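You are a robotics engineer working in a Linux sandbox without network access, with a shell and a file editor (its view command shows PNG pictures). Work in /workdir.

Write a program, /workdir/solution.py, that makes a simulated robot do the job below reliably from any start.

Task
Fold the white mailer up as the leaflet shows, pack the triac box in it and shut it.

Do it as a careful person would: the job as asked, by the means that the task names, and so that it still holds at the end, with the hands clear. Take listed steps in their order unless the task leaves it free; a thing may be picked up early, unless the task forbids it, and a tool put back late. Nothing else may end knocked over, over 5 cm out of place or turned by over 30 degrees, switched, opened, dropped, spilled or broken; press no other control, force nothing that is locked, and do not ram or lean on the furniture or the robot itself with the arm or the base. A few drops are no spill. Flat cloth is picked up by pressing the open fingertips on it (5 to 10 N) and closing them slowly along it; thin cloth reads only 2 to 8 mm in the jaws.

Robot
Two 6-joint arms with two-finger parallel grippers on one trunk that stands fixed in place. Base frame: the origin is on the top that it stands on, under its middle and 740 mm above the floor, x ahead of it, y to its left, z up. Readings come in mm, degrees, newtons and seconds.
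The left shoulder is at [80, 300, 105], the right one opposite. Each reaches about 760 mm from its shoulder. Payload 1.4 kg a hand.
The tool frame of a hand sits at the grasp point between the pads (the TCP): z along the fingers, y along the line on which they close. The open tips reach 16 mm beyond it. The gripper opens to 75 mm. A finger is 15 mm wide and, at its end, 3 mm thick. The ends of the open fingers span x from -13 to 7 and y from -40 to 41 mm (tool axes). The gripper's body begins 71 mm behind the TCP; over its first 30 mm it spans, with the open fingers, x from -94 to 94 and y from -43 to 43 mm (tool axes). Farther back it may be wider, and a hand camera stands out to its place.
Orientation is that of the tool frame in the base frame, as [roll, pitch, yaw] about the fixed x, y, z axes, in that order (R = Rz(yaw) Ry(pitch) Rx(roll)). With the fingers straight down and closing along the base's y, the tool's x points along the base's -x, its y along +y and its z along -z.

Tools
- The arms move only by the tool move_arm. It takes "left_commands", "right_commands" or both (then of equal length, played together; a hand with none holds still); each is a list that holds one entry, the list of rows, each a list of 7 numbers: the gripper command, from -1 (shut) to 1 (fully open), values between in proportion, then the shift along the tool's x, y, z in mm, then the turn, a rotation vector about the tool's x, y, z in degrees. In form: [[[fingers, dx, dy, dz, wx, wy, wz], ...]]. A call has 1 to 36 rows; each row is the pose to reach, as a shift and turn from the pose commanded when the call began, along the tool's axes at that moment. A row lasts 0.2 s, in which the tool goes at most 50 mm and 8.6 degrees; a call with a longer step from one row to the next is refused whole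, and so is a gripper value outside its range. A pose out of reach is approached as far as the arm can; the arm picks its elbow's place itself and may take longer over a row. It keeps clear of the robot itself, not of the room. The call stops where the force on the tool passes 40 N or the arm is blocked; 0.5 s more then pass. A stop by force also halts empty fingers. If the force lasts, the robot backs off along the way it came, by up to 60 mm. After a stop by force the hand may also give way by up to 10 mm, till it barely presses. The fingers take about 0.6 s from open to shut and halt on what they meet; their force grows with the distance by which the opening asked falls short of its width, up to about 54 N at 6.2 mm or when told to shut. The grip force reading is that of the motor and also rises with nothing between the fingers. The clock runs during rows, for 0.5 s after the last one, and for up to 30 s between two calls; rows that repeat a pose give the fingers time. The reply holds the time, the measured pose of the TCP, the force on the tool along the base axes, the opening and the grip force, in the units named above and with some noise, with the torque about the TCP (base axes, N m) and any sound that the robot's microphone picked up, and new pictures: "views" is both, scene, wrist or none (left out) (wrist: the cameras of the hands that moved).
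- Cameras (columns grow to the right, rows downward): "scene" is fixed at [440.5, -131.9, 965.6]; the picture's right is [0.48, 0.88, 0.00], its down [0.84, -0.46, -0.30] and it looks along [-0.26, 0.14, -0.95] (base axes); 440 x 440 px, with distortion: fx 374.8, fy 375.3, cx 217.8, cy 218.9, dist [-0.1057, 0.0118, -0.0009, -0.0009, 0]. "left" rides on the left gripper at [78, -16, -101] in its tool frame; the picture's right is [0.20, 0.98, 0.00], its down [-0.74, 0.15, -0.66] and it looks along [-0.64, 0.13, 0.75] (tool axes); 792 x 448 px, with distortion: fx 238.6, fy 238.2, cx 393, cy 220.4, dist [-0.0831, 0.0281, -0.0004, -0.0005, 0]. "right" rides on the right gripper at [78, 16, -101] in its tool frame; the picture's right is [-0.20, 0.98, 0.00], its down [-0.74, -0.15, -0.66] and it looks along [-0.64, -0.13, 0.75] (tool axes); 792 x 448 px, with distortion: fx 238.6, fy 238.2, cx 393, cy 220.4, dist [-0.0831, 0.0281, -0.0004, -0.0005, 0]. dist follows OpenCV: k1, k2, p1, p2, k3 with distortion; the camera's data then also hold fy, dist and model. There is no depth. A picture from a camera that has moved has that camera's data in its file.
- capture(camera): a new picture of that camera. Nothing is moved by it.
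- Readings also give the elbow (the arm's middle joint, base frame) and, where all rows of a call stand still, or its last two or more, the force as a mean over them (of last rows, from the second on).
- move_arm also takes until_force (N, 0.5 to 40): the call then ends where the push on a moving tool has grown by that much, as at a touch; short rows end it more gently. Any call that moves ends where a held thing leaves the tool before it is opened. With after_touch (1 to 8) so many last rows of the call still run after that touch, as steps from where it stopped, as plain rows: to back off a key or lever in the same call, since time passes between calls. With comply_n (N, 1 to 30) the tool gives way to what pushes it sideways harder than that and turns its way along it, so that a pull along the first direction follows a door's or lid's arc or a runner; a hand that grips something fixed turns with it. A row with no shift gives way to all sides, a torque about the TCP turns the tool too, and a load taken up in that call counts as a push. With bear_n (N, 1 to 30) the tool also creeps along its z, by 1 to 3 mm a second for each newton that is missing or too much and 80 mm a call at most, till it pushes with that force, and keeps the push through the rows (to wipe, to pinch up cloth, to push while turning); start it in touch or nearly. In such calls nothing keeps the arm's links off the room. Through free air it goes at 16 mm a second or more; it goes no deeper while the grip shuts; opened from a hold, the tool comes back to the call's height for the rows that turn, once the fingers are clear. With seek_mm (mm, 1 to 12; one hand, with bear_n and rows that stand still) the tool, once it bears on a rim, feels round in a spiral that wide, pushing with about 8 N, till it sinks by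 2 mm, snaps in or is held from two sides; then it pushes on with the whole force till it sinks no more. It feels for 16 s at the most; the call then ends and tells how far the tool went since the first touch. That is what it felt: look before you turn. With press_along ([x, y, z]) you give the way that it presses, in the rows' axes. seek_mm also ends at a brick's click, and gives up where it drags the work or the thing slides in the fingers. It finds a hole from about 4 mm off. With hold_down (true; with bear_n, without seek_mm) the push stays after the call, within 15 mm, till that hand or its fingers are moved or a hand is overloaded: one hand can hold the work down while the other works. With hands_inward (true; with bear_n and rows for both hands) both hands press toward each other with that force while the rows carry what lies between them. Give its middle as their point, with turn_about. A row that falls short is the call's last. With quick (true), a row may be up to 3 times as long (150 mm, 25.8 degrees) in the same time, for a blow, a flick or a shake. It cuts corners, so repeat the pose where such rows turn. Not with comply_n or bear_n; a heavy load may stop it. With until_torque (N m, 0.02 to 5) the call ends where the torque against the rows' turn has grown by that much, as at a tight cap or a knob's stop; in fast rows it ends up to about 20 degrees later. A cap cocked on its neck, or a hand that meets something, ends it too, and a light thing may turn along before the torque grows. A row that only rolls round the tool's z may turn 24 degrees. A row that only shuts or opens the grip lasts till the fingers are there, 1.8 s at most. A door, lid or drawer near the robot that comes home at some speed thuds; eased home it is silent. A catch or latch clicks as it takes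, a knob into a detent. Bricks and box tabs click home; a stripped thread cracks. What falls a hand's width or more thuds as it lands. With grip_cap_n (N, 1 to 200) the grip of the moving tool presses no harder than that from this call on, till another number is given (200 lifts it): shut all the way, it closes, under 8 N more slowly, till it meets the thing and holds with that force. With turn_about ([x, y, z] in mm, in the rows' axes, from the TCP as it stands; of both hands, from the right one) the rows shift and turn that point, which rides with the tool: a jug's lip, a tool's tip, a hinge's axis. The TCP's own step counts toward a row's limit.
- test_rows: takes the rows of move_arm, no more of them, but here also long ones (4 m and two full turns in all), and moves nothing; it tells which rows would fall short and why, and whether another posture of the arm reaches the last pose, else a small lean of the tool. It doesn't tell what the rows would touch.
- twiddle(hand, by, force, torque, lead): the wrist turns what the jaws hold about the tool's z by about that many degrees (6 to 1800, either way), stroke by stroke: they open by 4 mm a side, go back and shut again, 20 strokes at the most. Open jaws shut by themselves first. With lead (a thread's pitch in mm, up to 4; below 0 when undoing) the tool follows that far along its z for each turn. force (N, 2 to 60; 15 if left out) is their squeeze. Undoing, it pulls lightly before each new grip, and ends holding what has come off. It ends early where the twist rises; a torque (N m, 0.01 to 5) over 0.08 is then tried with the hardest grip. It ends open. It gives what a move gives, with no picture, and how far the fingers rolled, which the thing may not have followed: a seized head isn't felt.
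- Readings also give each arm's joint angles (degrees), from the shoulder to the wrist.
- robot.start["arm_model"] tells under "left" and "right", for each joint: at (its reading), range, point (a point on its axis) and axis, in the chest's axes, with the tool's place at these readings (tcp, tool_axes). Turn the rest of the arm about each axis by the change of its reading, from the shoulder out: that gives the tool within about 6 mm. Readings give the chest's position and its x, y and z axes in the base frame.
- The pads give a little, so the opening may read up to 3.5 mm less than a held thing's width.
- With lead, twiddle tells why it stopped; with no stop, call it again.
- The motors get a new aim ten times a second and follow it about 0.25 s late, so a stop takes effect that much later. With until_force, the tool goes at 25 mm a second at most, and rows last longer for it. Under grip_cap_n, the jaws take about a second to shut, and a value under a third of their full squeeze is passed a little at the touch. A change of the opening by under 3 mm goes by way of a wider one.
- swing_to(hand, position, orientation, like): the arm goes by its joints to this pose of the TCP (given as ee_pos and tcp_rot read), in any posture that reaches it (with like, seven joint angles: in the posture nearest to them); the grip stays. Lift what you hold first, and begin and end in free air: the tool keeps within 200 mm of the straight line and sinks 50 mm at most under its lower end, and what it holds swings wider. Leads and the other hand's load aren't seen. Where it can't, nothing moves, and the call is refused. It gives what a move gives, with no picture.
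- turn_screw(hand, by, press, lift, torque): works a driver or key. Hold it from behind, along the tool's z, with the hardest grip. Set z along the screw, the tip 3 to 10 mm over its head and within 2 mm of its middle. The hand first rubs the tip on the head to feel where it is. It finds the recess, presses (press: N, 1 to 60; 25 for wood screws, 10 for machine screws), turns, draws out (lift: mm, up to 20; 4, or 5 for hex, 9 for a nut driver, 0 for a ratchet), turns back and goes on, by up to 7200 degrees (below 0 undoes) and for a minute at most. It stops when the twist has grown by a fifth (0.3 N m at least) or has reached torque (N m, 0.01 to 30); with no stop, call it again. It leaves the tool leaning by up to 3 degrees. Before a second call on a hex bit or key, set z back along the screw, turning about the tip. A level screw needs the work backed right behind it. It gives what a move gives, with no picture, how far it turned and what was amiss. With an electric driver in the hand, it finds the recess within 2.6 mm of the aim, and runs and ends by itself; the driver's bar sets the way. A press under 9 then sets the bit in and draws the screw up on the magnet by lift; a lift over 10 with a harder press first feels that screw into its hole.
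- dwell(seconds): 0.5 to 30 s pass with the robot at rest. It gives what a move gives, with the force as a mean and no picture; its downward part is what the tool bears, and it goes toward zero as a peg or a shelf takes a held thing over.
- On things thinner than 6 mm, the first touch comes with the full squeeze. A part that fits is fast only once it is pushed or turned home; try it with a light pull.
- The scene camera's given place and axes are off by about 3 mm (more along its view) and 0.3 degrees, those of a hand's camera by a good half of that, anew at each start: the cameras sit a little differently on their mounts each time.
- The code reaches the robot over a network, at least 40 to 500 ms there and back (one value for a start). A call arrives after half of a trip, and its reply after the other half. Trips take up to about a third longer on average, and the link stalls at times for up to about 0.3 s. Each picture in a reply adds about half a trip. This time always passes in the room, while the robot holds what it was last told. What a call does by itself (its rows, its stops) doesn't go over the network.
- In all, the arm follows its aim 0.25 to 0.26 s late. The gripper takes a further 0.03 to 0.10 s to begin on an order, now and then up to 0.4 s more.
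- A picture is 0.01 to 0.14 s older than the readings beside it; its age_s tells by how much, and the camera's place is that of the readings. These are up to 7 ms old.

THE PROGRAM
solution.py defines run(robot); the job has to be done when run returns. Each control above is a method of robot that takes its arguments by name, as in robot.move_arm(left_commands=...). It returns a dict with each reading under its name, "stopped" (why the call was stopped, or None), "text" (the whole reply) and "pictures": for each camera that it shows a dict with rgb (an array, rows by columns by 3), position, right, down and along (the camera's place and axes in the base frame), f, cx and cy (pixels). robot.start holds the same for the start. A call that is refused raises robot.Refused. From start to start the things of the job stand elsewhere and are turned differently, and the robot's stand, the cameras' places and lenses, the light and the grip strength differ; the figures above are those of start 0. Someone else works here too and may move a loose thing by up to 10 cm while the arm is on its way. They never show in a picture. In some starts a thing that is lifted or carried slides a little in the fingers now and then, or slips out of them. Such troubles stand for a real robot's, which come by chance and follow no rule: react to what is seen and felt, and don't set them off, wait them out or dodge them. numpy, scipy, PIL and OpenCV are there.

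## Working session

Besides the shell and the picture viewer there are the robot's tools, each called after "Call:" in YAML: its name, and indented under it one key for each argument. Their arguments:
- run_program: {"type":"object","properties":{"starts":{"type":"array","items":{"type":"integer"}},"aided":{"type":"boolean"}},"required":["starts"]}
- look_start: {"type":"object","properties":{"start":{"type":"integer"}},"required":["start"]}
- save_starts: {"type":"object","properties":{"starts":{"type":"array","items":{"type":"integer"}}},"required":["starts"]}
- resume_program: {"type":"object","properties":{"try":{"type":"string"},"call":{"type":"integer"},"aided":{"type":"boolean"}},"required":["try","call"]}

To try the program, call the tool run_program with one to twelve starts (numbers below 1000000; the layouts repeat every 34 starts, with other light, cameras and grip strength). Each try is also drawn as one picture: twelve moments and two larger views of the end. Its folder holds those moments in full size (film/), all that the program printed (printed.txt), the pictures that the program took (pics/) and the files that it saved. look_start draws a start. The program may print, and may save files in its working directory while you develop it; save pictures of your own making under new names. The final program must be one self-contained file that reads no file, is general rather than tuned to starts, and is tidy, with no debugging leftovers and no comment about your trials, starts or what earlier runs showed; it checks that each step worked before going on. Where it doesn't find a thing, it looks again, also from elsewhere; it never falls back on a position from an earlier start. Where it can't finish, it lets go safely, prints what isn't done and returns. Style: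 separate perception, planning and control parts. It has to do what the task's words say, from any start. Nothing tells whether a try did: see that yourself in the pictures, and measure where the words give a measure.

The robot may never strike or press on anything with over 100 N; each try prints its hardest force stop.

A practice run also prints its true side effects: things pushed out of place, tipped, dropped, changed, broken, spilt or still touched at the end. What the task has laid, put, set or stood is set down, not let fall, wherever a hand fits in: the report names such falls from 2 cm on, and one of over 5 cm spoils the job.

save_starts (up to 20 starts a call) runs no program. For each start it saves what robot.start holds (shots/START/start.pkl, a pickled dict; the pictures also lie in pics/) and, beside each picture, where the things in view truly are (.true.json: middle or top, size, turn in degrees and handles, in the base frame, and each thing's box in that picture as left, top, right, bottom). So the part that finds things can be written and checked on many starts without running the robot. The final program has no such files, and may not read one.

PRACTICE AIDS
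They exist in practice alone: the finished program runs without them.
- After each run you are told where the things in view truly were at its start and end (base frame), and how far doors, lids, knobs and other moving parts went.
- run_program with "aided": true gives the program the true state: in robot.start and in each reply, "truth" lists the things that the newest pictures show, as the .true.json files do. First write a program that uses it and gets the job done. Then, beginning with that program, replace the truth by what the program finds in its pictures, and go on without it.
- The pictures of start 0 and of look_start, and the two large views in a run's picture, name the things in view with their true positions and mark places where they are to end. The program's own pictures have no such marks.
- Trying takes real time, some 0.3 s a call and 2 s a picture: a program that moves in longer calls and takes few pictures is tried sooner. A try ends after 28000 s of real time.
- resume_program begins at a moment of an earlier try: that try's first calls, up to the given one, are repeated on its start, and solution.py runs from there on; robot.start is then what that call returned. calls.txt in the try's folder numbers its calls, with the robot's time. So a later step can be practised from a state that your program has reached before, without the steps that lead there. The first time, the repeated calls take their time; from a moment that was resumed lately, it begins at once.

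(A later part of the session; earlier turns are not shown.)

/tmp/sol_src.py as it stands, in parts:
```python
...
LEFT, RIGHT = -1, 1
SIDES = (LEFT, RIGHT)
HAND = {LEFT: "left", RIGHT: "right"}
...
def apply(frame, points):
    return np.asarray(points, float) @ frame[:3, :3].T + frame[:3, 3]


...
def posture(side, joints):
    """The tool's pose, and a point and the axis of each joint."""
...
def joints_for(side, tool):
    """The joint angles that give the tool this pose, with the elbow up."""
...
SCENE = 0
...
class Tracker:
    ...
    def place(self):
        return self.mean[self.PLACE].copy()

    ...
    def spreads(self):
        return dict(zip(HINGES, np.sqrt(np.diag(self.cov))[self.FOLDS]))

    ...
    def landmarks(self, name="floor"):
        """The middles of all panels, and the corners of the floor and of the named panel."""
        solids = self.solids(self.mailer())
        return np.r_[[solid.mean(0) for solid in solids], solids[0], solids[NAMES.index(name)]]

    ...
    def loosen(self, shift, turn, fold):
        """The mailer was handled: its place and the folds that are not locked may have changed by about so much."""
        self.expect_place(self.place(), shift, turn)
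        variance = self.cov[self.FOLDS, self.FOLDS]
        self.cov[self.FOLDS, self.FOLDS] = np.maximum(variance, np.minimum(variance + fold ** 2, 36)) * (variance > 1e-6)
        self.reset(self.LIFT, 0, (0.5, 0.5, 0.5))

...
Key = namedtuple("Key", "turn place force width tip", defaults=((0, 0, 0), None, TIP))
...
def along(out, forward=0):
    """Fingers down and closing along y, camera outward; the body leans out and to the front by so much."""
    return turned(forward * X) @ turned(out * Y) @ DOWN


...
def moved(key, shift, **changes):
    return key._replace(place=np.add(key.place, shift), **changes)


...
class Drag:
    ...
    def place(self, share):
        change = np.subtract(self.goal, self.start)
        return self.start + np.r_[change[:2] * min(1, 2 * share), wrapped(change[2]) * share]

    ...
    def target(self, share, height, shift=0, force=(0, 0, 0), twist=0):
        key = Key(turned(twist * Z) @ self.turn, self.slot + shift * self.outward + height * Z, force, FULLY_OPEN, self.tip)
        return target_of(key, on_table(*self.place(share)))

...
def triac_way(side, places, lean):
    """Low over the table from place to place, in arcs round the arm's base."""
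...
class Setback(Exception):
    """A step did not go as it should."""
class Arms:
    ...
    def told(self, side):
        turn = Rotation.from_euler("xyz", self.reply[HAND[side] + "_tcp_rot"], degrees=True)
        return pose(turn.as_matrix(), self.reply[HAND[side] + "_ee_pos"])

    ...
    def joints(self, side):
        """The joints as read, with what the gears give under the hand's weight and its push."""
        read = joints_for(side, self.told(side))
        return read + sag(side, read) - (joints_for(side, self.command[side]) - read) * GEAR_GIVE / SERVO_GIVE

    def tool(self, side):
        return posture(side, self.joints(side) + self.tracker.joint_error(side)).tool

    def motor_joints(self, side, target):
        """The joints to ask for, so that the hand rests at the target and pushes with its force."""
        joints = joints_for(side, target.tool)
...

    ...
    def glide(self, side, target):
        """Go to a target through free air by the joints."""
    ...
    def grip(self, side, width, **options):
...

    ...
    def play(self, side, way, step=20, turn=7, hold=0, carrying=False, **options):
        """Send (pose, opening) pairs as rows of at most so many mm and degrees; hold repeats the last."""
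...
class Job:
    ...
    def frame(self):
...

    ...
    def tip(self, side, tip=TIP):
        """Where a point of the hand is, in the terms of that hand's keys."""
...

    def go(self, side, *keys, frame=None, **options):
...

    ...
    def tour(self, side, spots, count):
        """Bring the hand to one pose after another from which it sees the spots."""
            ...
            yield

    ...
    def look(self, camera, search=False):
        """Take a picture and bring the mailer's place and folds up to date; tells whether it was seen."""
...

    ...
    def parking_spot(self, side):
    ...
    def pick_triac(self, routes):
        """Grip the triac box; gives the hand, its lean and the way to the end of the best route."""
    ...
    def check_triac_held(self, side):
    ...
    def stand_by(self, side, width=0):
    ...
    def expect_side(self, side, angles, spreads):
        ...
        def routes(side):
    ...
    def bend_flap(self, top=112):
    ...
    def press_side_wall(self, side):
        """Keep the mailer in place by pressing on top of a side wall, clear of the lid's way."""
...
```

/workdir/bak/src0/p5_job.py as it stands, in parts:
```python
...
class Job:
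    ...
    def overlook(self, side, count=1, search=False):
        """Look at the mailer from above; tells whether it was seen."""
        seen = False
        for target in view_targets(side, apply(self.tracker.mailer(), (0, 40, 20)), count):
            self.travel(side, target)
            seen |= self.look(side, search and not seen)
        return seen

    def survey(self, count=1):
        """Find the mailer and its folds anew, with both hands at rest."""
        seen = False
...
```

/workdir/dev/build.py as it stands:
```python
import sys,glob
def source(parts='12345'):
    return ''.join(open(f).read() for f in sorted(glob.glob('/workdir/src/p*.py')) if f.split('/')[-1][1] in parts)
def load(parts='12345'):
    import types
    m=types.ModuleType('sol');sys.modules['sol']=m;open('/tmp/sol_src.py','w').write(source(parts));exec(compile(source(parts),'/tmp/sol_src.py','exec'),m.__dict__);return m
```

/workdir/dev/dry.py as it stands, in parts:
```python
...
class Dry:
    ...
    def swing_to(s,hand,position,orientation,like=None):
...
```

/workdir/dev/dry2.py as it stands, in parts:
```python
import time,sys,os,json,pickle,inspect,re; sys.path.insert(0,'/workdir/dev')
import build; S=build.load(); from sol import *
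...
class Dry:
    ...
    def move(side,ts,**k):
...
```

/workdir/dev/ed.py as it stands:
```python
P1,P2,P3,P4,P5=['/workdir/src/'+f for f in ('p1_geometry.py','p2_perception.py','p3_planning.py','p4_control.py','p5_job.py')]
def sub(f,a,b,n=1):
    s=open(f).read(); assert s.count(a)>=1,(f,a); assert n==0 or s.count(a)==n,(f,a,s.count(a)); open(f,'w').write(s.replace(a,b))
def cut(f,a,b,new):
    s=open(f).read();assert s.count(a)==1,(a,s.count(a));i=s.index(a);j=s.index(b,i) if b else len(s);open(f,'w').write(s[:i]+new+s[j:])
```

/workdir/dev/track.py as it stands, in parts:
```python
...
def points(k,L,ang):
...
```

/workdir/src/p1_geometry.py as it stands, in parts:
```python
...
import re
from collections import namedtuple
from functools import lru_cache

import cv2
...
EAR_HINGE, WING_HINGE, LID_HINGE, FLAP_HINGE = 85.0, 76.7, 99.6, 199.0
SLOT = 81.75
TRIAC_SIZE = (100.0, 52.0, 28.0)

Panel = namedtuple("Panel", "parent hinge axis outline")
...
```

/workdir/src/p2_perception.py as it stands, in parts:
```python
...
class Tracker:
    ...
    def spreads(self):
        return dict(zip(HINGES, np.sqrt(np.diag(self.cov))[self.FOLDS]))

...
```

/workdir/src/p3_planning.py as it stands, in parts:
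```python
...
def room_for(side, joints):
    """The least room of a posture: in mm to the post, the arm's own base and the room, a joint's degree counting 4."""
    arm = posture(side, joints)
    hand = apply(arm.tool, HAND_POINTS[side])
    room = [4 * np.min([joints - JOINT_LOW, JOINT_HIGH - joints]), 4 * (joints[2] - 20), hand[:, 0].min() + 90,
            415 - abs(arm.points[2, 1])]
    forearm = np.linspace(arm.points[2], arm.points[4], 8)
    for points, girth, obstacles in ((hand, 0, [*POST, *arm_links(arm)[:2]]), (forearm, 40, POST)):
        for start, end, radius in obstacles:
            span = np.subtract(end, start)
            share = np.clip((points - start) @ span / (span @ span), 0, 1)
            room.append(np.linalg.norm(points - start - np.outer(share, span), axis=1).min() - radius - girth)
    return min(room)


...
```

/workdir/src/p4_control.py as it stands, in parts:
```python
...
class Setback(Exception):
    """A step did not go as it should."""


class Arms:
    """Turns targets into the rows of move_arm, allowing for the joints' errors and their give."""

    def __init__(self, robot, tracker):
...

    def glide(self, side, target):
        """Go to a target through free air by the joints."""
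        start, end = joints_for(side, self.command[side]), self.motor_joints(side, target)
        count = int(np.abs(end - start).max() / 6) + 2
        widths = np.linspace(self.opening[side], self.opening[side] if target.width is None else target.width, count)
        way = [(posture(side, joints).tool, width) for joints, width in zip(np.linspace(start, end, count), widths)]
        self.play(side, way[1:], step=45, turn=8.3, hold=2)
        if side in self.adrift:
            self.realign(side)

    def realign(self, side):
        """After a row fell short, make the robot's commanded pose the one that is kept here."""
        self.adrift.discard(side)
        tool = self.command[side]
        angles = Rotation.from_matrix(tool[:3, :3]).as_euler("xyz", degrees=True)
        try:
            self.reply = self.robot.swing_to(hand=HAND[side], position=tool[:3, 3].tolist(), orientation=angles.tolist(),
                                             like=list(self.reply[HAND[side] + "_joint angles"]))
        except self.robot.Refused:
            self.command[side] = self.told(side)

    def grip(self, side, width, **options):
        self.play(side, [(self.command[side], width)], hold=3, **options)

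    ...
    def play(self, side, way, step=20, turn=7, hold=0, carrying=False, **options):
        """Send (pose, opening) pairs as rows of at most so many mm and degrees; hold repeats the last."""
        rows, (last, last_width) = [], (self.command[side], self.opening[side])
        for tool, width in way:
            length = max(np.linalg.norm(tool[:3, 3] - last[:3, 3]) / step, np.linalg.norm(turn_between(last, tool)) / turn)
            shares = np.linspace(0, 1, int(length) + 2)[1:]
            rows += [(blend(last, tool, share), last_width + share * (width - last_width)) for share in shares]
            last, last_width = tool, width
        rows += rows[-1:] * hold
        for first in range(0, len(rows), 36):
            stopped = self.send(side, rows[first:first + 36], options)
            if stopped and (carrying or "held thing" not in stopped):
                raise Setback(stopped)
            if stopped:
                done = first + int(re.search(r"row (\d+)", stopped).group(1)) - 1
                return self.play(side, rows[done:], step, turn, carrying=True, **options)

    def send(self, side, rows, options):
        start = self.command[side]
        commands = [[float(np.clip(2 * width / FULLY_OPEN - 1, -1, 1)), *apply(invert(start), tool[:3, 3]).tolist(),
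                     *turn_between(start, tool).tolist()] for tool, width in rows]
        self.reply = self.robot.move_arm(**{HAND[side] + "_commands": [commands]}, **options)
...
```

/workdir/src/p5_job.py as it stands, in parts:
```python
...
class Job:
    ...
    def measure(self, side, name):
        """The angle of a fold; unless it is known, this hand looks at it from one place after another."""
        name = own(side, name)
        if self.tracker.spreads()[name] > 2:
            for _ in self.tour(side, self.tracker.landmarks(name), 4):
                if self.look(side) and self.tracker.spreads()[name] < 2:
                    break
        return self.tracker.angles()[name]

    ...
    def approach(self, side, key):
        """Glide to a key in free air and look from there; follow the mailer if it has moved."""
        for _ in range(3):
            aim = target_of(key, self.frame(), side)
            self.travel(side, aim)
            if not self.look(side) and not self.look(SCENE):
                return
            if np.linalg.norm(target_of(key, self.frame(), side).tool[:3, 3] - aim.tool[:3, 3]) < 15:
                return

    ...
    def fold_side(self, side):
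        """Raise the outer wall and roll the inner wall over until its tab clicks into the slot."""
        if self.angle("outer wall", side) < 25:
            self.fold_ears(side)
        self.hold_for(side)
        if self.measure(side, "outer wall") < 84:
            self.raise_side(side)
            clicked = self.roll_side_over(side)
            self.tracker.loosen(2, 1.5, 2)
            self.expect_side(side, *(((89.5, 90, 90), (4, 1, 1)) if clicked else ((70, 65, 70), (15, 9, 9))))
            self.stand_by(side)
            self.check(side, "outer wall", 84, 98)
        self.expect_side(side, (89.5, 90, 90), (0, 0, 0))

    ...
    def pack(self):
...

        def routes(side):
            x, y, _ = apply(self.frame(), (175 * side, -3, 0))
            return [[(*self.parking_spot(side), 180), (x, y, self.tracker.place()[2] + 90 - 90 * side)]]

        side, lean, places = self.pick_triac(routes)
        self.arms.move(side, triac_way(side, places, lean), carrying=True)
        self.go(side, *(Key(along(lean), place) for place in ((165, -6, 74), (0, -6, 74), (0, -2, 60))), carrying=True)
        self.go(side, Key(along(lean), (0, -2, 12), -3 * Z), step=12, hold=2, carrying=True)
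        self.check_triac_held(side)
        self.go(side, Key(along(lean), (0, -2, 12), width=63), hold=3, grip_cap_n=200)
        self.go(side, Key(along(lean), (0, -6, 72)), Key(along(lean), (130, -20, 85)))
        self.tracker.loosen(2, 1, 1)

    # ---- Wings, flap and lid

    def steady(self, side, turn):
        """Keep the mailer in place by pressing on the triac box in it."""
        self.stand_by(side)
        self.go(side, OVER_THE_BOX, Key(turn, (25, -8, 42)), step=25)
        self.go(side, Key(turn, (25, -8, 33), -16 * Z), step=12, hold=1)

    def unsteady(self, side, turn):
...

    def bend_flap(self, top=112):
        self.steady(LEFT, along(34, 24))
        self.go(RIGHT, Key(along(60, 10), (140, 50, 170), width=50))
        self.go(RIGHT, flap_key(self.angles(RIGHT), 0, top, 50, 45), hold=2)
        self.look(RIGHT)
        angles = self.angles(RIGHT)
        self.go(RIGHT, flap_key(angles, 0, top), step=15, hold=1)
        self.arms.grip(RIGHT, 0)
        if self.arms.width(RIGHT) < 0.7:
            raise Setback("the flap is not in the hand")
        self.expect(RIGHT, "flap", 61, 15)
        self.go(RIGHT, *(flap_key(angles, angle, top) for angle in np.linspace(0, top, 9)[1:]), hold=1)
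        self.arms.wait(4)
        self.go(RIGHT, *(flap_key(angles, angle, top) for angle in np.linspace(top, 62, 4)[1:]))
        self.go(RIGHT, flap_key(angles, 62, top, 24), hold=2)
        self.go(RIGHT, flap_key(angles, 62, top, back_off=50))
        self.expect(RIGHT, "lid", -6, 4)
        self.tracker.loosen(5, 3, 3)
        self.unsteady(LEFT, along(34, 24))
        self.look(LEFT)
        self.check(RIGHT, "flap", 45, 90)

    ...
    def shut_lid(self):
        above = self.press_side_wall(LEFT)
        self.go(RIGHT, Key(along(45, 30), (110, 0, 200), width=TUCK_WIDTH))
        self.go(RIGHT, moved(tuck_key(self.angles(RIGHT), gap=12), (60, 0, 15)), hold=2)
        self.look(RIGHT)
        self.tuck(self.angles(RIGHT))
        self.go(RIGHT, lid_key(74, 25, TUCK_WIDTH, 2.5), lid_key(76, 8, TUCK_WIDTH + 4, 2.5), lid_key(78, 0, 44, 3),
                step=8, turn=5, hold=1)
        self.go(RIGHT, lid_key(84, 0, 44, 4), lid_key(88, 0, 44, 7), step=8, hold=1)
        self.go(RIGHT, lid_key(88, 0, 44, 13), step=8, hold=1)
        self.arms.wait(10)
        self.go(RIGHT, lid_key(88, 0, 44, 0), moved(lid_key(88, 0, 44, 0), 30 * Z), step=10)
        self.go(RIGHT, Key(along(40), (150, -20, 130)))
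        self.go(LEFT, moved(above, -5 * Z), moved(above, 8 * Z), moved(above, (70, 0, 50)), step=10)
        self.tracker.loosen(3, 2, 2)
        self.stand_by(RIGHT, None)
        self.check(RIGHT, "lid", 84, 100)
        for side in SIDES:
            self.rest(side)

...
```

```bash
cd /workdir && ./o 48 start37 2 | sed -n '/^2#/,/^Setback/p' | head -24 | cut -c1-190; ./o 48 start37 - 0,1 | sed -n '/^0#/,/^2#/p' | cut -c1-100; grep -h "out of reach" runs/048_start37/replies.txt | head -3
```

```text
2#37 
  !#39 left hand out of reach, : row 1 (row 1: the arm would meet the other arm; short by 10.0 mm and 3.0 degrees)
 #40 L ok 203/97/0 d5 e-1,-6,-1
  !#41 left hand out of reach, : row 1 (row 1: the arm would meet the other arm; short by 9.0 mm and 2.0 degrees)
 drag#41 L -107,-21,40 e-21,-21,38 F1,0,0 w74
 drag#43 L -263,-24,33 e8,-5,32 F1,0,0 w74
 drag#44 L -267,-21,73 e4,-2,33 F-1,0,-1 w74
 #47 L NO 18/6/41 e116,263,92
 #47 L? NO 29/18/54 e116,263,92
 #48 S? ok 91/95/0 e-1,-6,-1
  !#51 left hand out of reach, : row 1 (row 1: the arm would meet the other arm; short by 11.0 mm and 3.0 degrees)
 #52 L ok 204/96/0 d3 e-1,-6,-1
  !#53 left hand out of reach, : row 1 (row 1: the arm would meet the other arm; short by 9.0 mm and 1.0 degrees)
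 drag#53 L -105,-19,46 e-19,-19,44 F1,0,0 w75
 drag#55 L -259,-25,32 e11,-4,31 F1,-1,0 w75
 drag#56 L -267,-21,72 e3,0,32 F-2,1,-1 w75
 #59 L NO 19/6/41 e116,263,92
 #59 L? NO 30/19/49 e116,263,92
 #60 S? ok 91/95/0 e-1,-6,-1
  !#63 left hand out of reach, : row 1 (row 1: the arm would meet the other arm; short by 12.0 mm and 3.0 degrees)
 #64 L ok 201/97/0 d3 e-1,-5,-1
  !#65 left hand out of reach, : row 1 (row 1: the arm would meet the other arm; short by 9.0 mm and 2.0 degrees)
 drag#65 L -105,-21,40 e-20,-21,38 F-4,2,-1 w74
 drag#67 L -259,-26,33 e11,-5,32 F0,0,0 w74
0#0  @229,-225,88 t0
 #1 S? ok 101/96/0 e-4,-2,0
 #3 R ok 193/95/0 d8 e-3,-4,0
 #5 R ok 169/94/0 d7 e-5,-6,0
 #8 R ok 213/98/0 d4 e-5,-6,0
 #10 R ok 147/97/0 d4 e-4,-7,0
 #13 L ok 210/88/1 d19 e-4,-7,0
 #15 L ok 210/93/0 d6 e-3,-8,-1
 #17 L ok 158/90/0 d6 e-1,-7,-1
 #19 L ok 166/90/1 d2 e-1,-7,-1
1#20 
 #22 L ok 143/97/0 d1 e-1,-7,-1
 #24 triac S False 169,102,14,-85
 #27 triac L 175,90,92 169,102,14,-85
 #29 triac L 176,92,94 169,102,14,-85
 #31 triac L 174,93,94 169,102,14,-85
 edge 395.0
2#37  !#39 left out of reach, :  !#41 left out of reach, :  NO#47 NO#47 !#51 left out of reach, :  !
left hand out of reach, approached as far as the arm can: row 1 (row 1: the arm would meet the other arm; short by 10.0 mm and 3.0 degrees)
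left hand out of reach, approached as far as the arm can: row 1 (row 1: the arm would meet the other arm; short by 9.0 mm and 2.0 degrees)
left hand out of reach, approached as far as the arm can: row 1 (row 1: the arm would meet the other arm; short by 11.0 mm and 3.0 degrees)
```

```bash
cd /workdir && cat > /tmp/e.py <<'EOF'
import sys; sys.path.insert(0,'/workdir/dev')
from ed import *
sub(P2,"np.sqrt(np.diag(self.cov))[self.FOLDS]","np.sqrt(np.abs(np.diag(self.cov)))[self.FOLDS]")
sub(P3,'''in mm to the post, the arm's own base and the room, a joint's degree counting 4."""''','''in mm to the post, the arms and the room, a joint's degree counting 4."""''')
sub(P3,"            415 - abs(arm.points[2, 1])]","            415 - abs(arm.points[2, 1]), 255 - (side * hand[:, 1]).max()]")
cut(P4,"    def glide(","    def grip(",'''    def glide(self, side, target):
        """Go to a target through free air by the joints."""
        start, end = joints_for(side, self.command[side]), self.motor_joints(side, target)
        count = int(np.abs(end - start).max() / 6) + 2
        widths = np.linspace(self.opening[side], self.opening[side] if target.width is None else target.width, count)
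        way = [(posture(side, joints).tool, width) for joints, width in zip(np.linspace(start, end, count), widths)]
        try:
            self.play(side, way[1:], step=45, turn=8.3, hold=2)
        except OutOfReach:
            self.swing(side, way[-1][0])
            self.grip(side, widths[-1])
        if side in self.adrift:
            self.swing(side, self.command[side])

    def swing(self, side, tool):
        """Let the robot find its way to a pose; this also makes its commanded pose the one that is kept here."""
        angles = Rotation.from_matrix(tool[:3, :3]).as_euler("xyz", degrees=True)
        self.reply = self.robot.swing_to(hand=HAND[side], position=tool[:3, 3].tolist(), orientation=angles.tolist(),
                                         like=list(self.reply[HAND[side] + "_joint angles"]))
        self.command[side] = tool
        self.adrift.discard(side)

''')
sub(P4,'''    """A step did not go as it should."""
''','''    """A step did not go as it should."""


class OutOfReach(Setback):
    """The arm could not follow a row."""
''')
sub(P4,'''        if stopped:
            for halted in [side] if "held thing" in stopped else SIDES:
                self.command[halted] = self.told(halted)
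                self.adrift.add(halted)
        if "out of reach" in self.reply["text"]:
            self.adrift.add(side)
        return stopped
''','''        short = re.search(r"out of reach.*", self.reply["text"])
        if stopped or short:
            for halted in SIDES if stopped and "held thing" not in stopped else [side]:
                self.command[halted] = self.told(halted)
                self.adrift.add(halted)
        if short and not stopped:
            raise OutOfReach(short.group())
        return stopped
''')
sub(P5,'''            for _ in self.tour(side, self.tracker.landmarks(name), 4):
                if self.look(side) and self.tracker.spreads()[name] < 2:
                    break
''','''            seen = False
            for _ in self.tour(side, self.tracker.landmarks(name), 4):
                seen |= self.look(side)
                if self.tracker.spreads()[name] < 2:
                    break
            if not seen:
                raise Setback("the mailer is not where it should be")
''')
sub(P5,'''            if not self.look(side) and not self.look(SCENE):
                return
''','''            if not self.look(side) and not self.look(SCENE):
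                raise Setback("the mailer is not where it should be")
''')
sub(P5,"(((89.5, 90, 90), (4, 1, 1)) if","((LOCKED_SIDE, (4, 1, 1)) if")
sub(P5,"self.expect_side(side, (89.5, 90, 90), (0, 0, 0))","self.expect_side(side, LOCKED_SIDE, (0, 0, 0))")
sub(P1,"SLOT = 81.75\n","SLOT = 81.75\nLOCKED_SIDE = (89.5, 82, 98)  # outer wall, wall top and inner wall with the tab in its slot\n")
cut(P5,"        def routes(side):","    # ---- Wings, flap",'''        def routes(side):
            yaw = self.tracker.place()[2] + 90 - 90 * side
            beside = [(*apply(self.frame(), (x * side, y, 0))[:2], yaw) for x, y in ((235, -30), (170, -22))]
            return [[(*self.parking_spot(side), 180), *beside]]

        side, lean, places = self.pick_triac(routes)
        self.arms.move(side, triac_way(side, places, lean), carrying=True)
        self.check_triac_held(side)
        way_in = [Key(along(lean), place) for place in ((170, -22, 18), (160, -20, 74), (0, -20, 74), (0, -10, 58))]
        seated = Key(along(lean), (0, -6, 12), -3 * Z)
        self.go(side, *way_in, carrying=True)
        self.go(side, seated, step=12, hold=2, carrying=True)
        self.check_triac_held(side)
        if np.linalg.norm(self.tip(side) - seated.place) > 9:
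            self.go(side, *way_in[::-1], moved(way_in[0], -10 * Z), hold=1, carrying=True)
            raise Setback("the triac box does not go in")
        self.go(side, Key(along(lean), seated.place, width=61), hold=3, grip_cap_n=200)
        self.go(side, *way_in[:1:-1], Key(along(lean), (130, -25, 85)))
        self.tracker.loosen(2, 1, 1)

''')
sub(P5,'''    def bend_flap(self, top=112):
''','''    def bend_flap(self, top=112):
        self.stand_by(RIGHT)
''')
sub(P5,'''        above = self.press_side_wall(LEFT)
''','''        self.stand_by(RIGHT)
        above = self.press_side_wall(LEFT)
''')
EOF
python /tmp/e.py; cat dev/dry2.py
```

```text
import time,sys,os,json,pickle,inspect,re; sys.path.insert(0,'/workdir/dev')
import build; S=build.load(); from sol import *
import geo,harness,base
EDGE={n:345 for n in range(34)}
EDGE.update({n:295 for n in (4,9,11,12,18,21,25,26,28,30)});EDGE.update({n:390 for n in (3,5,13,22)})
class Dry:
    class Refused(Exception): pass
    def __init__(s,n):
        s.start=pickle.load(open(f'/workdir/shots/{n}/start.pkl','rb'));T={}
        for c in ('scene','left','right'): T.update({t['name']:t for t in json.load(open(f'/workdir/shots/{n}/pics/000_{c}.true.json'))['things']})
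        s.truth=T;s.T={h:base.read(s.start,h) for h in HAND.values()};s.w={h:75 for h in s.T};s.n=0;s.rows=0
    def rep(s):
        r=dict(s.start);s.n+=1;r['text']='heard: click'
        for h in s.T: r[h+'_ee_pos']=s.T[h][:3,3];r[h+'_tcp_rot']=Rotation.from_matrix(s.T[h][:3,:3]).as_euler('xyz',degrees=True);r[h+'_grip_width']=max(s.w[h],50 if s.cap==20 and s.job.angle('outer wall',1 if h=='right' else -1)%80<11 and s.step in(1,9) else 2)
        return r
    cap=200
    def move_arm(s,**k):
        s.cap=k.get('grip_cap_n',s.cap)
        for h in s.T:
            if h+'_commands' in k:
                rows=np.array(k[h+'_commands'][0]);T0=s.T[h];prev=np.eye(4);s.rows+=len(rows)
                for i,r in enumerate(rows):
                    D=pose(turned(r[4:]),r[1:4]);assert np.linalg.norm(D[:3,3]-prev[:3,3])<50 and np.linalg.norm(turn_between(prev,D))<8.6;prev=D
                    s.T[h]=T0@D;s.w[h]=(r[0]+1)*37.5
                    if i%2==0 or i==len(rows)-1: s.check(h)
        return s.rep()
    def dwell(s,seconds): return s.rep()
    def check(s,h):
        st=[];f=sys._getframe(2)
        while f: st.append(f.f_code.co_name);f=f.f_back
        who=[f for f in st if f not in ('send','play','move','go','glide','grip','<lambda>','approach','travel','rest')][0];side=1 if h=='right' else -1
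        if 'glide' in st: who='~'+who
        T=s.true[h]=s.T[h] if 'glide' in st or not s.force else s.goal
        tr=s.job.tracker;out=[]
        q=joints_for(side,s.T[h]);mm=np.minimum(q-JOINT_LOW,JOINT_HIGH-q)
        if mm.min()<5: out.append(('J%d'%(mm.argmin()+1),mm.min()))
        arm=posture(side,joints_for(side,T));C=apply(T,cloud(side,round(s.w[h]/10)*10));tip=apply(invert(T),C)[:,2]>-8
        y=max(C[:,1].max(),arm.points[2:5,1].max()+40)
        if y>s.wall: out.append(('wall',s.wall-y))
        x=min((C[:,0]+.25*C[:,2]).min(),arm.points[2,0]+60)
        if x<-75: out.append(('leaflet',x+75))
        on=C[(C[:,0]<s.edge+5)&~tip]
        if len(on) and on[:,2].min()<8: out.append(('table',on[:,2].min()))
        for tag,TT,To in (('',T,s.true),('c',s.T[h],s.T))[:1+s.force]:
            cam=apply(TT,[85,16*side,-110.]);d=np.linalg.norm(cam-[70,-300*side,np.clip(cam[2],0,130)])
            if d<100: out.append((tag+'cam',d))
            CC=apply(TT,cloud(side,round(s.w[h]/10)*10));d=geo.POSTT.query(CC,distance_upper_bound=25)[0].min()
            if d<(12 if tag else 20): out.append((tag+'post',d))
            o=HAND[-side];d=tree(-side,round(s.w[o]/10)*10).query(apply(invert(To[o]),CC),distance_upper_bound=25)[0].min()
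            if d<20: out.append((tag+'hands',d))
        if 'glide' in st or who in FREE and not s.force:
            PP=panel_poses(tr.angles());M=tr.mailer();L=apply(invert(M),C);L=L[(abs(L[:,0])<200)&(abs(L[:,1])<250)&(L[:,2]<210)]
            for n in NAMES if len(L) else ():
                d=geo.panel_dist(harness.NAME[n].replace('M','base'),PP[n],L)
                if d<(7 if 'glide' in st else 3): out.append((harness.NAME[n],d))
        if s.job.triac is not None and s.step<9 and who not in('pick_triac','park_triac'):
            d=np.linalg.norm(np.maximum(abs(apply(invert(on_table(*s.job.triac)),C))-[50,26,28],0),axis=1).min()
            if d<8: out.append(('triac',d))
        for k,v in out:
            k=(s.step,who,h[0]+'.'+k)
            if k not in s.found or v<s.found[k][0]: s.found[k]=(v,'%s %d'%(k[2],v)+('@'+harness.ints(s.job.tip(side,TIP,T)) if WHERE else ''))
from functools import lru_cache
from scipy.spatial import cKDTree
WHERE=os.environ.get('W')
@lru_cache(None)
def cloud(side,w): return np.concatenate([geo.surf(V,6 if n=='tip' else 12) for n,V in geo.hand_parts(HAND[side],w)[0]])
@lru_cache(None)
def tree(side,w): return cKDTree(cloud(side,w))
FREE=('raise_front_wall','let_go')
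def dry(n,steps=range(14),edge=None):
    rb=Dry(n);job=rb.job=Job(rb);tr=job.tracker;rb.found={};rb.true=dict(rb.T);rb.force=False;m=rb.truth['white mailer'];b=rb.truth.get('triac box')
    rb.wall=b['centre'][1]+170 if b['centre'][1]>300 else 416;rb.edge=edge or EDGE[n]
    job.locate=lambda:None;tr.mean[:3]=[*m['centre'][:2],m['yaw']];S.sag=lambda side,q:0*q
    job.look=lambda *a,**k:True;ex=tr.expect_fold;tr.expect_fold=lambda n,a,s:ex(n,{86:88,80:88}.get(a,a),min(s,1))
    def fe():
        list(job.tour(LEFT,table_spots((280,400),(-120,220)),1))
        job.rest(LEFT);return edge or EDGE[n]
    job.find_edge=fe
    def see(*a):
        if job.triac is None: job.triac=np.array([*b['centre'][:2],b['yaw']],float)
        return True
    job.see_triac=see;job.tip=lambda side,tip=TIP,T=None:apply(invert(job.frame())@(rb.goal if T is None else T),np.multiply(tip,(1,side,1)))*(side,1,1)
    dt=S.detour
    def dlog(side,a,b,o):
        t=time.time();r=dt(side,a,b,o)
        if not r and not glide_is_free(side,a,b,o): rb.found[(rb.step,"NOWAY",rb.n)]=(0,harness.ints(job.tip(side,TIP,posture(side,b).tool)))
        if r: rb.found[(rb.step,"via",rb.n)]=(0,"%d %.1fs"%(len(r),time.time()-t))
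        return r
    S.detour=dlog
    mv=job.arms.move;last={-1:False,1:False}
    def move(side,ts,**k):
        for t in ts:
            rb.force=bool(np.any(t.force)) or last[side];last[side]=bool(np.any(t.force));rb.goal=t.tool;mv(side,[t],**k)
        rb.force=False
    job.arms.move=move
    for i,(name,f) in enumerate(job.steps()):
        if i>max(steps): break
        rb.step=i
        if i not in steps: rb.check=lambda h:None
        elif 'check' in rb.__dict__: del rb.check;rb.true=dict(rb.T)
        try: f()
        except Setback as e: rb.found[(i,'SETBACK','')]=(0,str(e));break
    print(n,'calls',rb.n,'rows',rb.rows,'; '.join('%d %s %s'%(k[0],k[1][:10],v[1]) for k,v in rb.found.items()),flush=True)
if __name__=='__main__':
    for n in eval(sys.argv[1]): dry(n,eval(sys.argv[2]) if len(sys.argv)>2 else range(14))
```

```bash
cd /workdir && cat > /tmp/e.py <<'EOF'
import sys; sys.path.insert(0,'/workdir/dev')
from ed import *
sub(P4,'''        if side in self.adrift:
            self.swing(side, self.command[side])
''','''        if side in self.adrift:
            with suppress(self.robot.Refused):
                self.swing(side, self.command[side])
''')
sub(P1,"from collections import namedtuple\n","from collections import namedtuple\nfrom contextlib import suppress\n")
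sub('/workdir/dev/dry2.py',"FREE=('raise_front_wall','let_go')","FREE=('raise_front_wall','let_go','pack')")
EOF
python /tmp/e.py; export OMP_NUM_THREADS=1; (W=1 python dev/dry2.py "[4,6]" "range(9,14)" & W=1 python dev/dry2.py "[3,9]" "[0,1,2,9]"; wait) 2>&1 | cut -c1-900
```

```text
3 calls 513 rows 4693 1 park_triac l.cam 82@-575,19,8; 4 via 2 2.8s; 5 via 1 1.2s; 5 via 2 1.1s; 7 via 1 1.1s; 7 via 1 1.2s; 7 via 1 1.5s; 7 via 1 1.5s; 7 via 1 1.0s; 7 via 1 1.3s; 7 via 1 1.0s; 7 via 1 0.8s; 7 via 1 1.0s; 7 via 1 1.3s; 7 via 1 1.1s; 8 via 1 1.5s; 8 via 1 1.5s; 8 via 1 0.9s; 8 via 1 1.2s; 8 via 1 1.0s; 8 via 1 1.5s; 8 via 1 1.3s; 8 via 1 1.3s; 8 via 1 1.0s; 9 pick_triac l.cam 82@305,-20,9; 9 pack l.cam 83@305,-20,18
4 calls 664 rows 5460 4 via 3 1.9s; 5 via 1 1.3s; 5 via 1 1.3s; 5 via 1 1.3s; 5 via 1 1.0s; 5 via 1 0.9s; 5 via 2 0.9s; 5 via 1 1.3s; 5 via 1 1.3s; 5 via 1 1.3s; 6 via 1 1.3s; 6 via 1 1.3s; 6 via 1 1.3s; 6 via 1 1.4s; 6 via 1 1.3s; 6 via 1 1.1s; 7 via 1 1.0s; 7 via 1 1.3s; 7 via 1 1.3s; 7 via 1 1.2s; 7 via 1 1.3s; 7 via 2 1.2s; 7 via 1 1.3s; 7 via 1 1.3s; 7 via 1 1.1s; 8 via 1 1.3s; 8 via 1 1.3s; 8 via 1 1.3s; 8 via 1 1.3s; 8 via 1 1.0s; 8 via 1 0.9s; 9 move_holde l.ccam 97@40,-53,26; 9 release l.wall -3@45,-53,76; 9 pick_triac l.cam 82@305,-7,9; 9 pack l.cam 83@300,-8,18; 10 via 1 1.1s; 10 via 1 0.8s; 11 via 1 1.0s; 11 via 1 0.8s; 12 steady l.wall -5@25,-8,42; 12 steady l.ccam 86@25,-8,33; 12 bend_flap r.hands 11@45,65,142; 12 unsteady l.wall -4@25,-8,38; 12 unsteady l.ccam 97@25,-8,38; 12 via 1 0.9s; 13 via 1 1.2s
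9 calls 510 rows 4524 4 via 3 1.9s; 5 via 1 1.3s; 5 via 1 1.2s; 5 via 1 1.2s; 5 via 1 1.2s; 5 via 1 1.2s; 5 via 2 1.1s; 5 via 1 1.2s; 5 via 1 1.2s; 5 via 1 1.2s; 6 via 1 1.1s; 6 via 1 0.8s; 6 via 1 0.8s; 6 via 1 0.8s; 6 via 1 0.9s; 6 via 1 1.0s; 7 via 1 1.0s; 7 via 1 0.7s; 7 via 1 0.9s; 7 via 1 1.0s; 7 via 1 0.8s; 7 via 2 0.8s; 7 via 1 0.9s; 7 via 1 0.8s; 7 via 1 1.0s; 8 via 1 0.9s; 8 via 1 1.0s; 8 via 1 0.7s; 8 via 1 0.7s; 8 via 1 0.8s; 8 via 1 1.1s; 9 move_holde l.ccam 97@40,-53,26; 9 pack l.cam 82@316,-12,18
6 calls 643 rows 5552 4 via 1 1.2s; 4 via 2 2.2s; 4 via 1 1.3s; 4 via 1 1.3s; 5 via 1 1.2s; 5 via 2 1.3s; 7 via 1 1.4s; 7 via 1 1.1s; 7 via 1 1.4s; 7 via 1 1.3s; 7 via 1 1.2s; 7 via 1 0.7s; 7 via 1 0.8s; 7 via 1 0.8s; 7 via 1 1.3s; 7 via 1 0.9s; 7 via 1 0.9s; 8 via 1 1.3s; 8 via 1 1.4s; 8 via 1 1.2s; 8 via 1 1.4s; 8 via 1 1.2s; 8 via 1 1.2s; 8 via 1 1.0s; 8 via 1 0.9s; 8 via 1 1.0s; 9 pack l.cam 83@305,-20,18; 10 via 1 1.0s; 10 via 1 0.8s; 11 via 1 1.1s; 11 via 1 1.1s; 12 steady l.ccam 95@25,-8,33; 12 bend_flap r.hands 11@45,65,142; 12 via 1 1.2s; 12 via 1 1.1s; 13 ~press_sid l.cam 91@119,-27,92
```

```bash
cd /workdir && sed -i 's/if r: rb.found\[(rb.step,"via"/if r and 0: rb.found[(rb.step,"via"/' dev/dry2.py && ./mk tries=1 "resume=(48,9,'start4')"
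```

```text
(no output)
```

Call:
resume_program:
  try: "048_start4"
  call: 279
  aided: true

```text
start 4: the program ran to its end; ended at 726 s after 15 calls; force stops 0; side effects: none; picture: runs/049_start4/film.png
truly, at the start (base frame, mm): white mailer middle [194.0, -152.0, 2.0], turned 98.0 degrees; triac box middle [185.0, 144.0, 14.0], turned 69.0 degrees; white mailer inside top [190.0, -153.0, 3.0], turned 98.0 degrees; white mailer left front ear middle [283.0, -247.0, 2.0], turned to -0.0 degrees (shut 90.0, open 0.0); white mailer left inner wall middle [218.0, -317.0, 2.0], turned to 0.0 degrees (shut 90.0, open 0.0); white mailer left wall top middle [214.0, -290.0, 2.0], turned to -0.0 degrees (shut 90.0, open 0.0); white mailer left outer wall middle [210.0, -263.0, 2.0], turned to -0.0 degrees (shut 90.0, open 0.0); white mailer front wall middle [268.0, -141.0, 2.0], turned to 0.0 degrees (shut 90.0, open 0.0); white mailer left back ear middle [136.0, -269.0, 2.0], turned to 0.0 degrees (shut 90.0, open 0.0); white mailer right front ear middle [251.0, -35.0, 2.0], turned to -0.0 degrees (shut 90.0, open 0.0); white mailer back wall middle [119.0, -163.0, 2.0], turned to -0.0 degrees (shut 90.0, open 0.0); white mailer right outer wall middle [177.0, -41.0, 2.0], turned to -0.0 degrees (shut 90.0, open 0.0); white mailer left lid wing middle [59.0, -267.0, 2.0], turned to 0.0 degrees (shut 90.0, open 0.0); white mailer lid middle [46.0, -174.0, 2.0], turned to -0.0 degrees (shut 90.0, open 0.0); white mailer right back ear middle [105.0, -57.0, 2.0], turned to 0.0 degrees (shut 90.0, open 0.0)
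truly, at the end (base frame, mm): white mailer middle [250.0, 16.0, 2.0], turned -94.0 degrees; triac box middle [224.0, 349.0, 14.0], turned -180.0 degrees; white mailer inside top [254.0, 16.0, 3.0], turned -94.0 degrees; white mailer left inner wall middle [263.0, 182.0, 2.0], turned to 0.0 degrees (shut 90.0, open 0.0); white mailer left lid wing middle [300.0, 107.0, 100.0], turned to 1.0 degrees (shut 90.0, open 0.0); white mailer left wall top middle [261.0, 156.0, 2.0], turned to 0.2 degrees (shut 90.0, open 0.0); white mailer left back ear middle [320.0, 114.0, 25.0], turned to -36.1 degrees (shut 90.0, open 0.0); white mailer right lid wing middle [286.0, -81.0, 100.0], turned to 0.6 degrees (shut 90.0, open 0.0); white mailer right inner wall middle [237.0, -150.0, 3.0], turned to 1.1 degrees (shut 90.0, open 0.0); white mailer left outer wall middle [259.0, 128.0, 2.0], turned to 0.4 degrees (shut 90.0, open 0.0); white mailer right back ear middle [302.0, -92.0, 25.0], turned to -28.8 degrees (shut 90.0, open 0.0); white mailer right wall top middle [239.0, -123.0, 2.0], turned to 1.2 degrees (shut 90.0, open 0.0); white mailer right outer wall middle [241.0, -96.0, 2.0], turned to 0.7 degrees (shut 90.0, open 0.0); white mailer left front ear middle [184.0, 129.0, 2.0], turned to 0.0 degrees (shut 90.0, open 0.0); white mailer tuck flap middle [288.0, 13.0, 169.0], turned to 0.6 degrees (shut 90.0, open 0.0); white mailer lid middle [293.0, 13.0, 99.0], turned to -0.4 degrees (shut 90.0, open 0.0)
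truly, parts that move: white mailer left front ear turns from 90 (shut) to 0 (open) degrees: -0 at the start, -0 to 13.6 on the way, 0 at the end; white mailer left inner wall turns from 90 (shut) to 0 (open) degrees: 0 at the start, 0 to 0 on the way, 0 at the end; white mailer left wall top turns from 90 (shut) to 0 (open) degrees: -0 at the start, -0 to 0.2 on the way, 0.2 at the end; white mailer left outer wall turns from 90 (shut) to 0 (open) degrees: -0 at the start, -0.2 to 13.4 on the way, 0.4 at the end; white mailer front wall turns from 90 (shut) to 0 (open) degrees: 0 at the start, -0.5 to 2.1 on the way, -0 at the end; white mailer left back ear turns from 90 (shut) to 0 (open) degrees: 0 at the start, -68.7 to 0 on the way, -36.1 at the end; white mailer right front ear turns from 90 (shut) to 0 (open) degrees: -0 at the start, -0 to 0.1 on the way, 0 at the end; white mailer back wall turns from 90 (shut) to 0 (open) degrees: -0 at the start, -0 to 159.5 on the way, 94.9 at the end
```

```bash
cd /workdir && ./o - - 9,12,13 | cut -c1-130
```

```text
07:04
== 049_start4
9#279  B91 lbe89 rbe-29 @250,16,-94 t0
 move#280 L 40,-48,23 e3,-1,-3 F0,0,0 w0 lbe-36
 rele#282 L 44,-47,74 e1,0,-2 F1,-1,-2 w20
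 #284 L NO 12/10/1 e-23,31,4 lfe+91 lo+89 lt+90 li+90 rfe+90 rbe+117 ro+89 rt+89 ri+89
 #284 L? NO 33/24/15 e-23,31,4 lfe+91 lo+89 lt+90 li+90 rfe+90 rbe+117 ro+89 rt+89 ri+89
 #285 S NO 15/13/20 e-23,31,4 lfe+91 lo+89 lt+90 li+90 rfe+90 rbe+117 ro+89 rt+89 ri+89
 #285 S? NO 25/23/20 e-23,31,4 lfe+91 lo+89 lt+90 li+90 rfe+90 rbe+117 ro+89 rt+89 ri+89
Setback at 'pack the triac box': the mailer is not where it should be
 let_#288 L 162,-19,163 e1,1,-1 F-1,-2,0 w14 B95
 let_#292 R 141,-24,165 e1,0,-2 F2,-1,-3 w13
Not done: pack the triac box
end #294 07:04 err 22,-8,2,-11,26,1 -15,0,9,27,3,34
```

```bash
cd /workdir && ./mk tries=2; rm -rf runs/047* runs/049*; du -sh runs; df -h . | tail -1
```

```text
1.1G	runs
/dev/vda        252G  2.7G   79G   4% /
```

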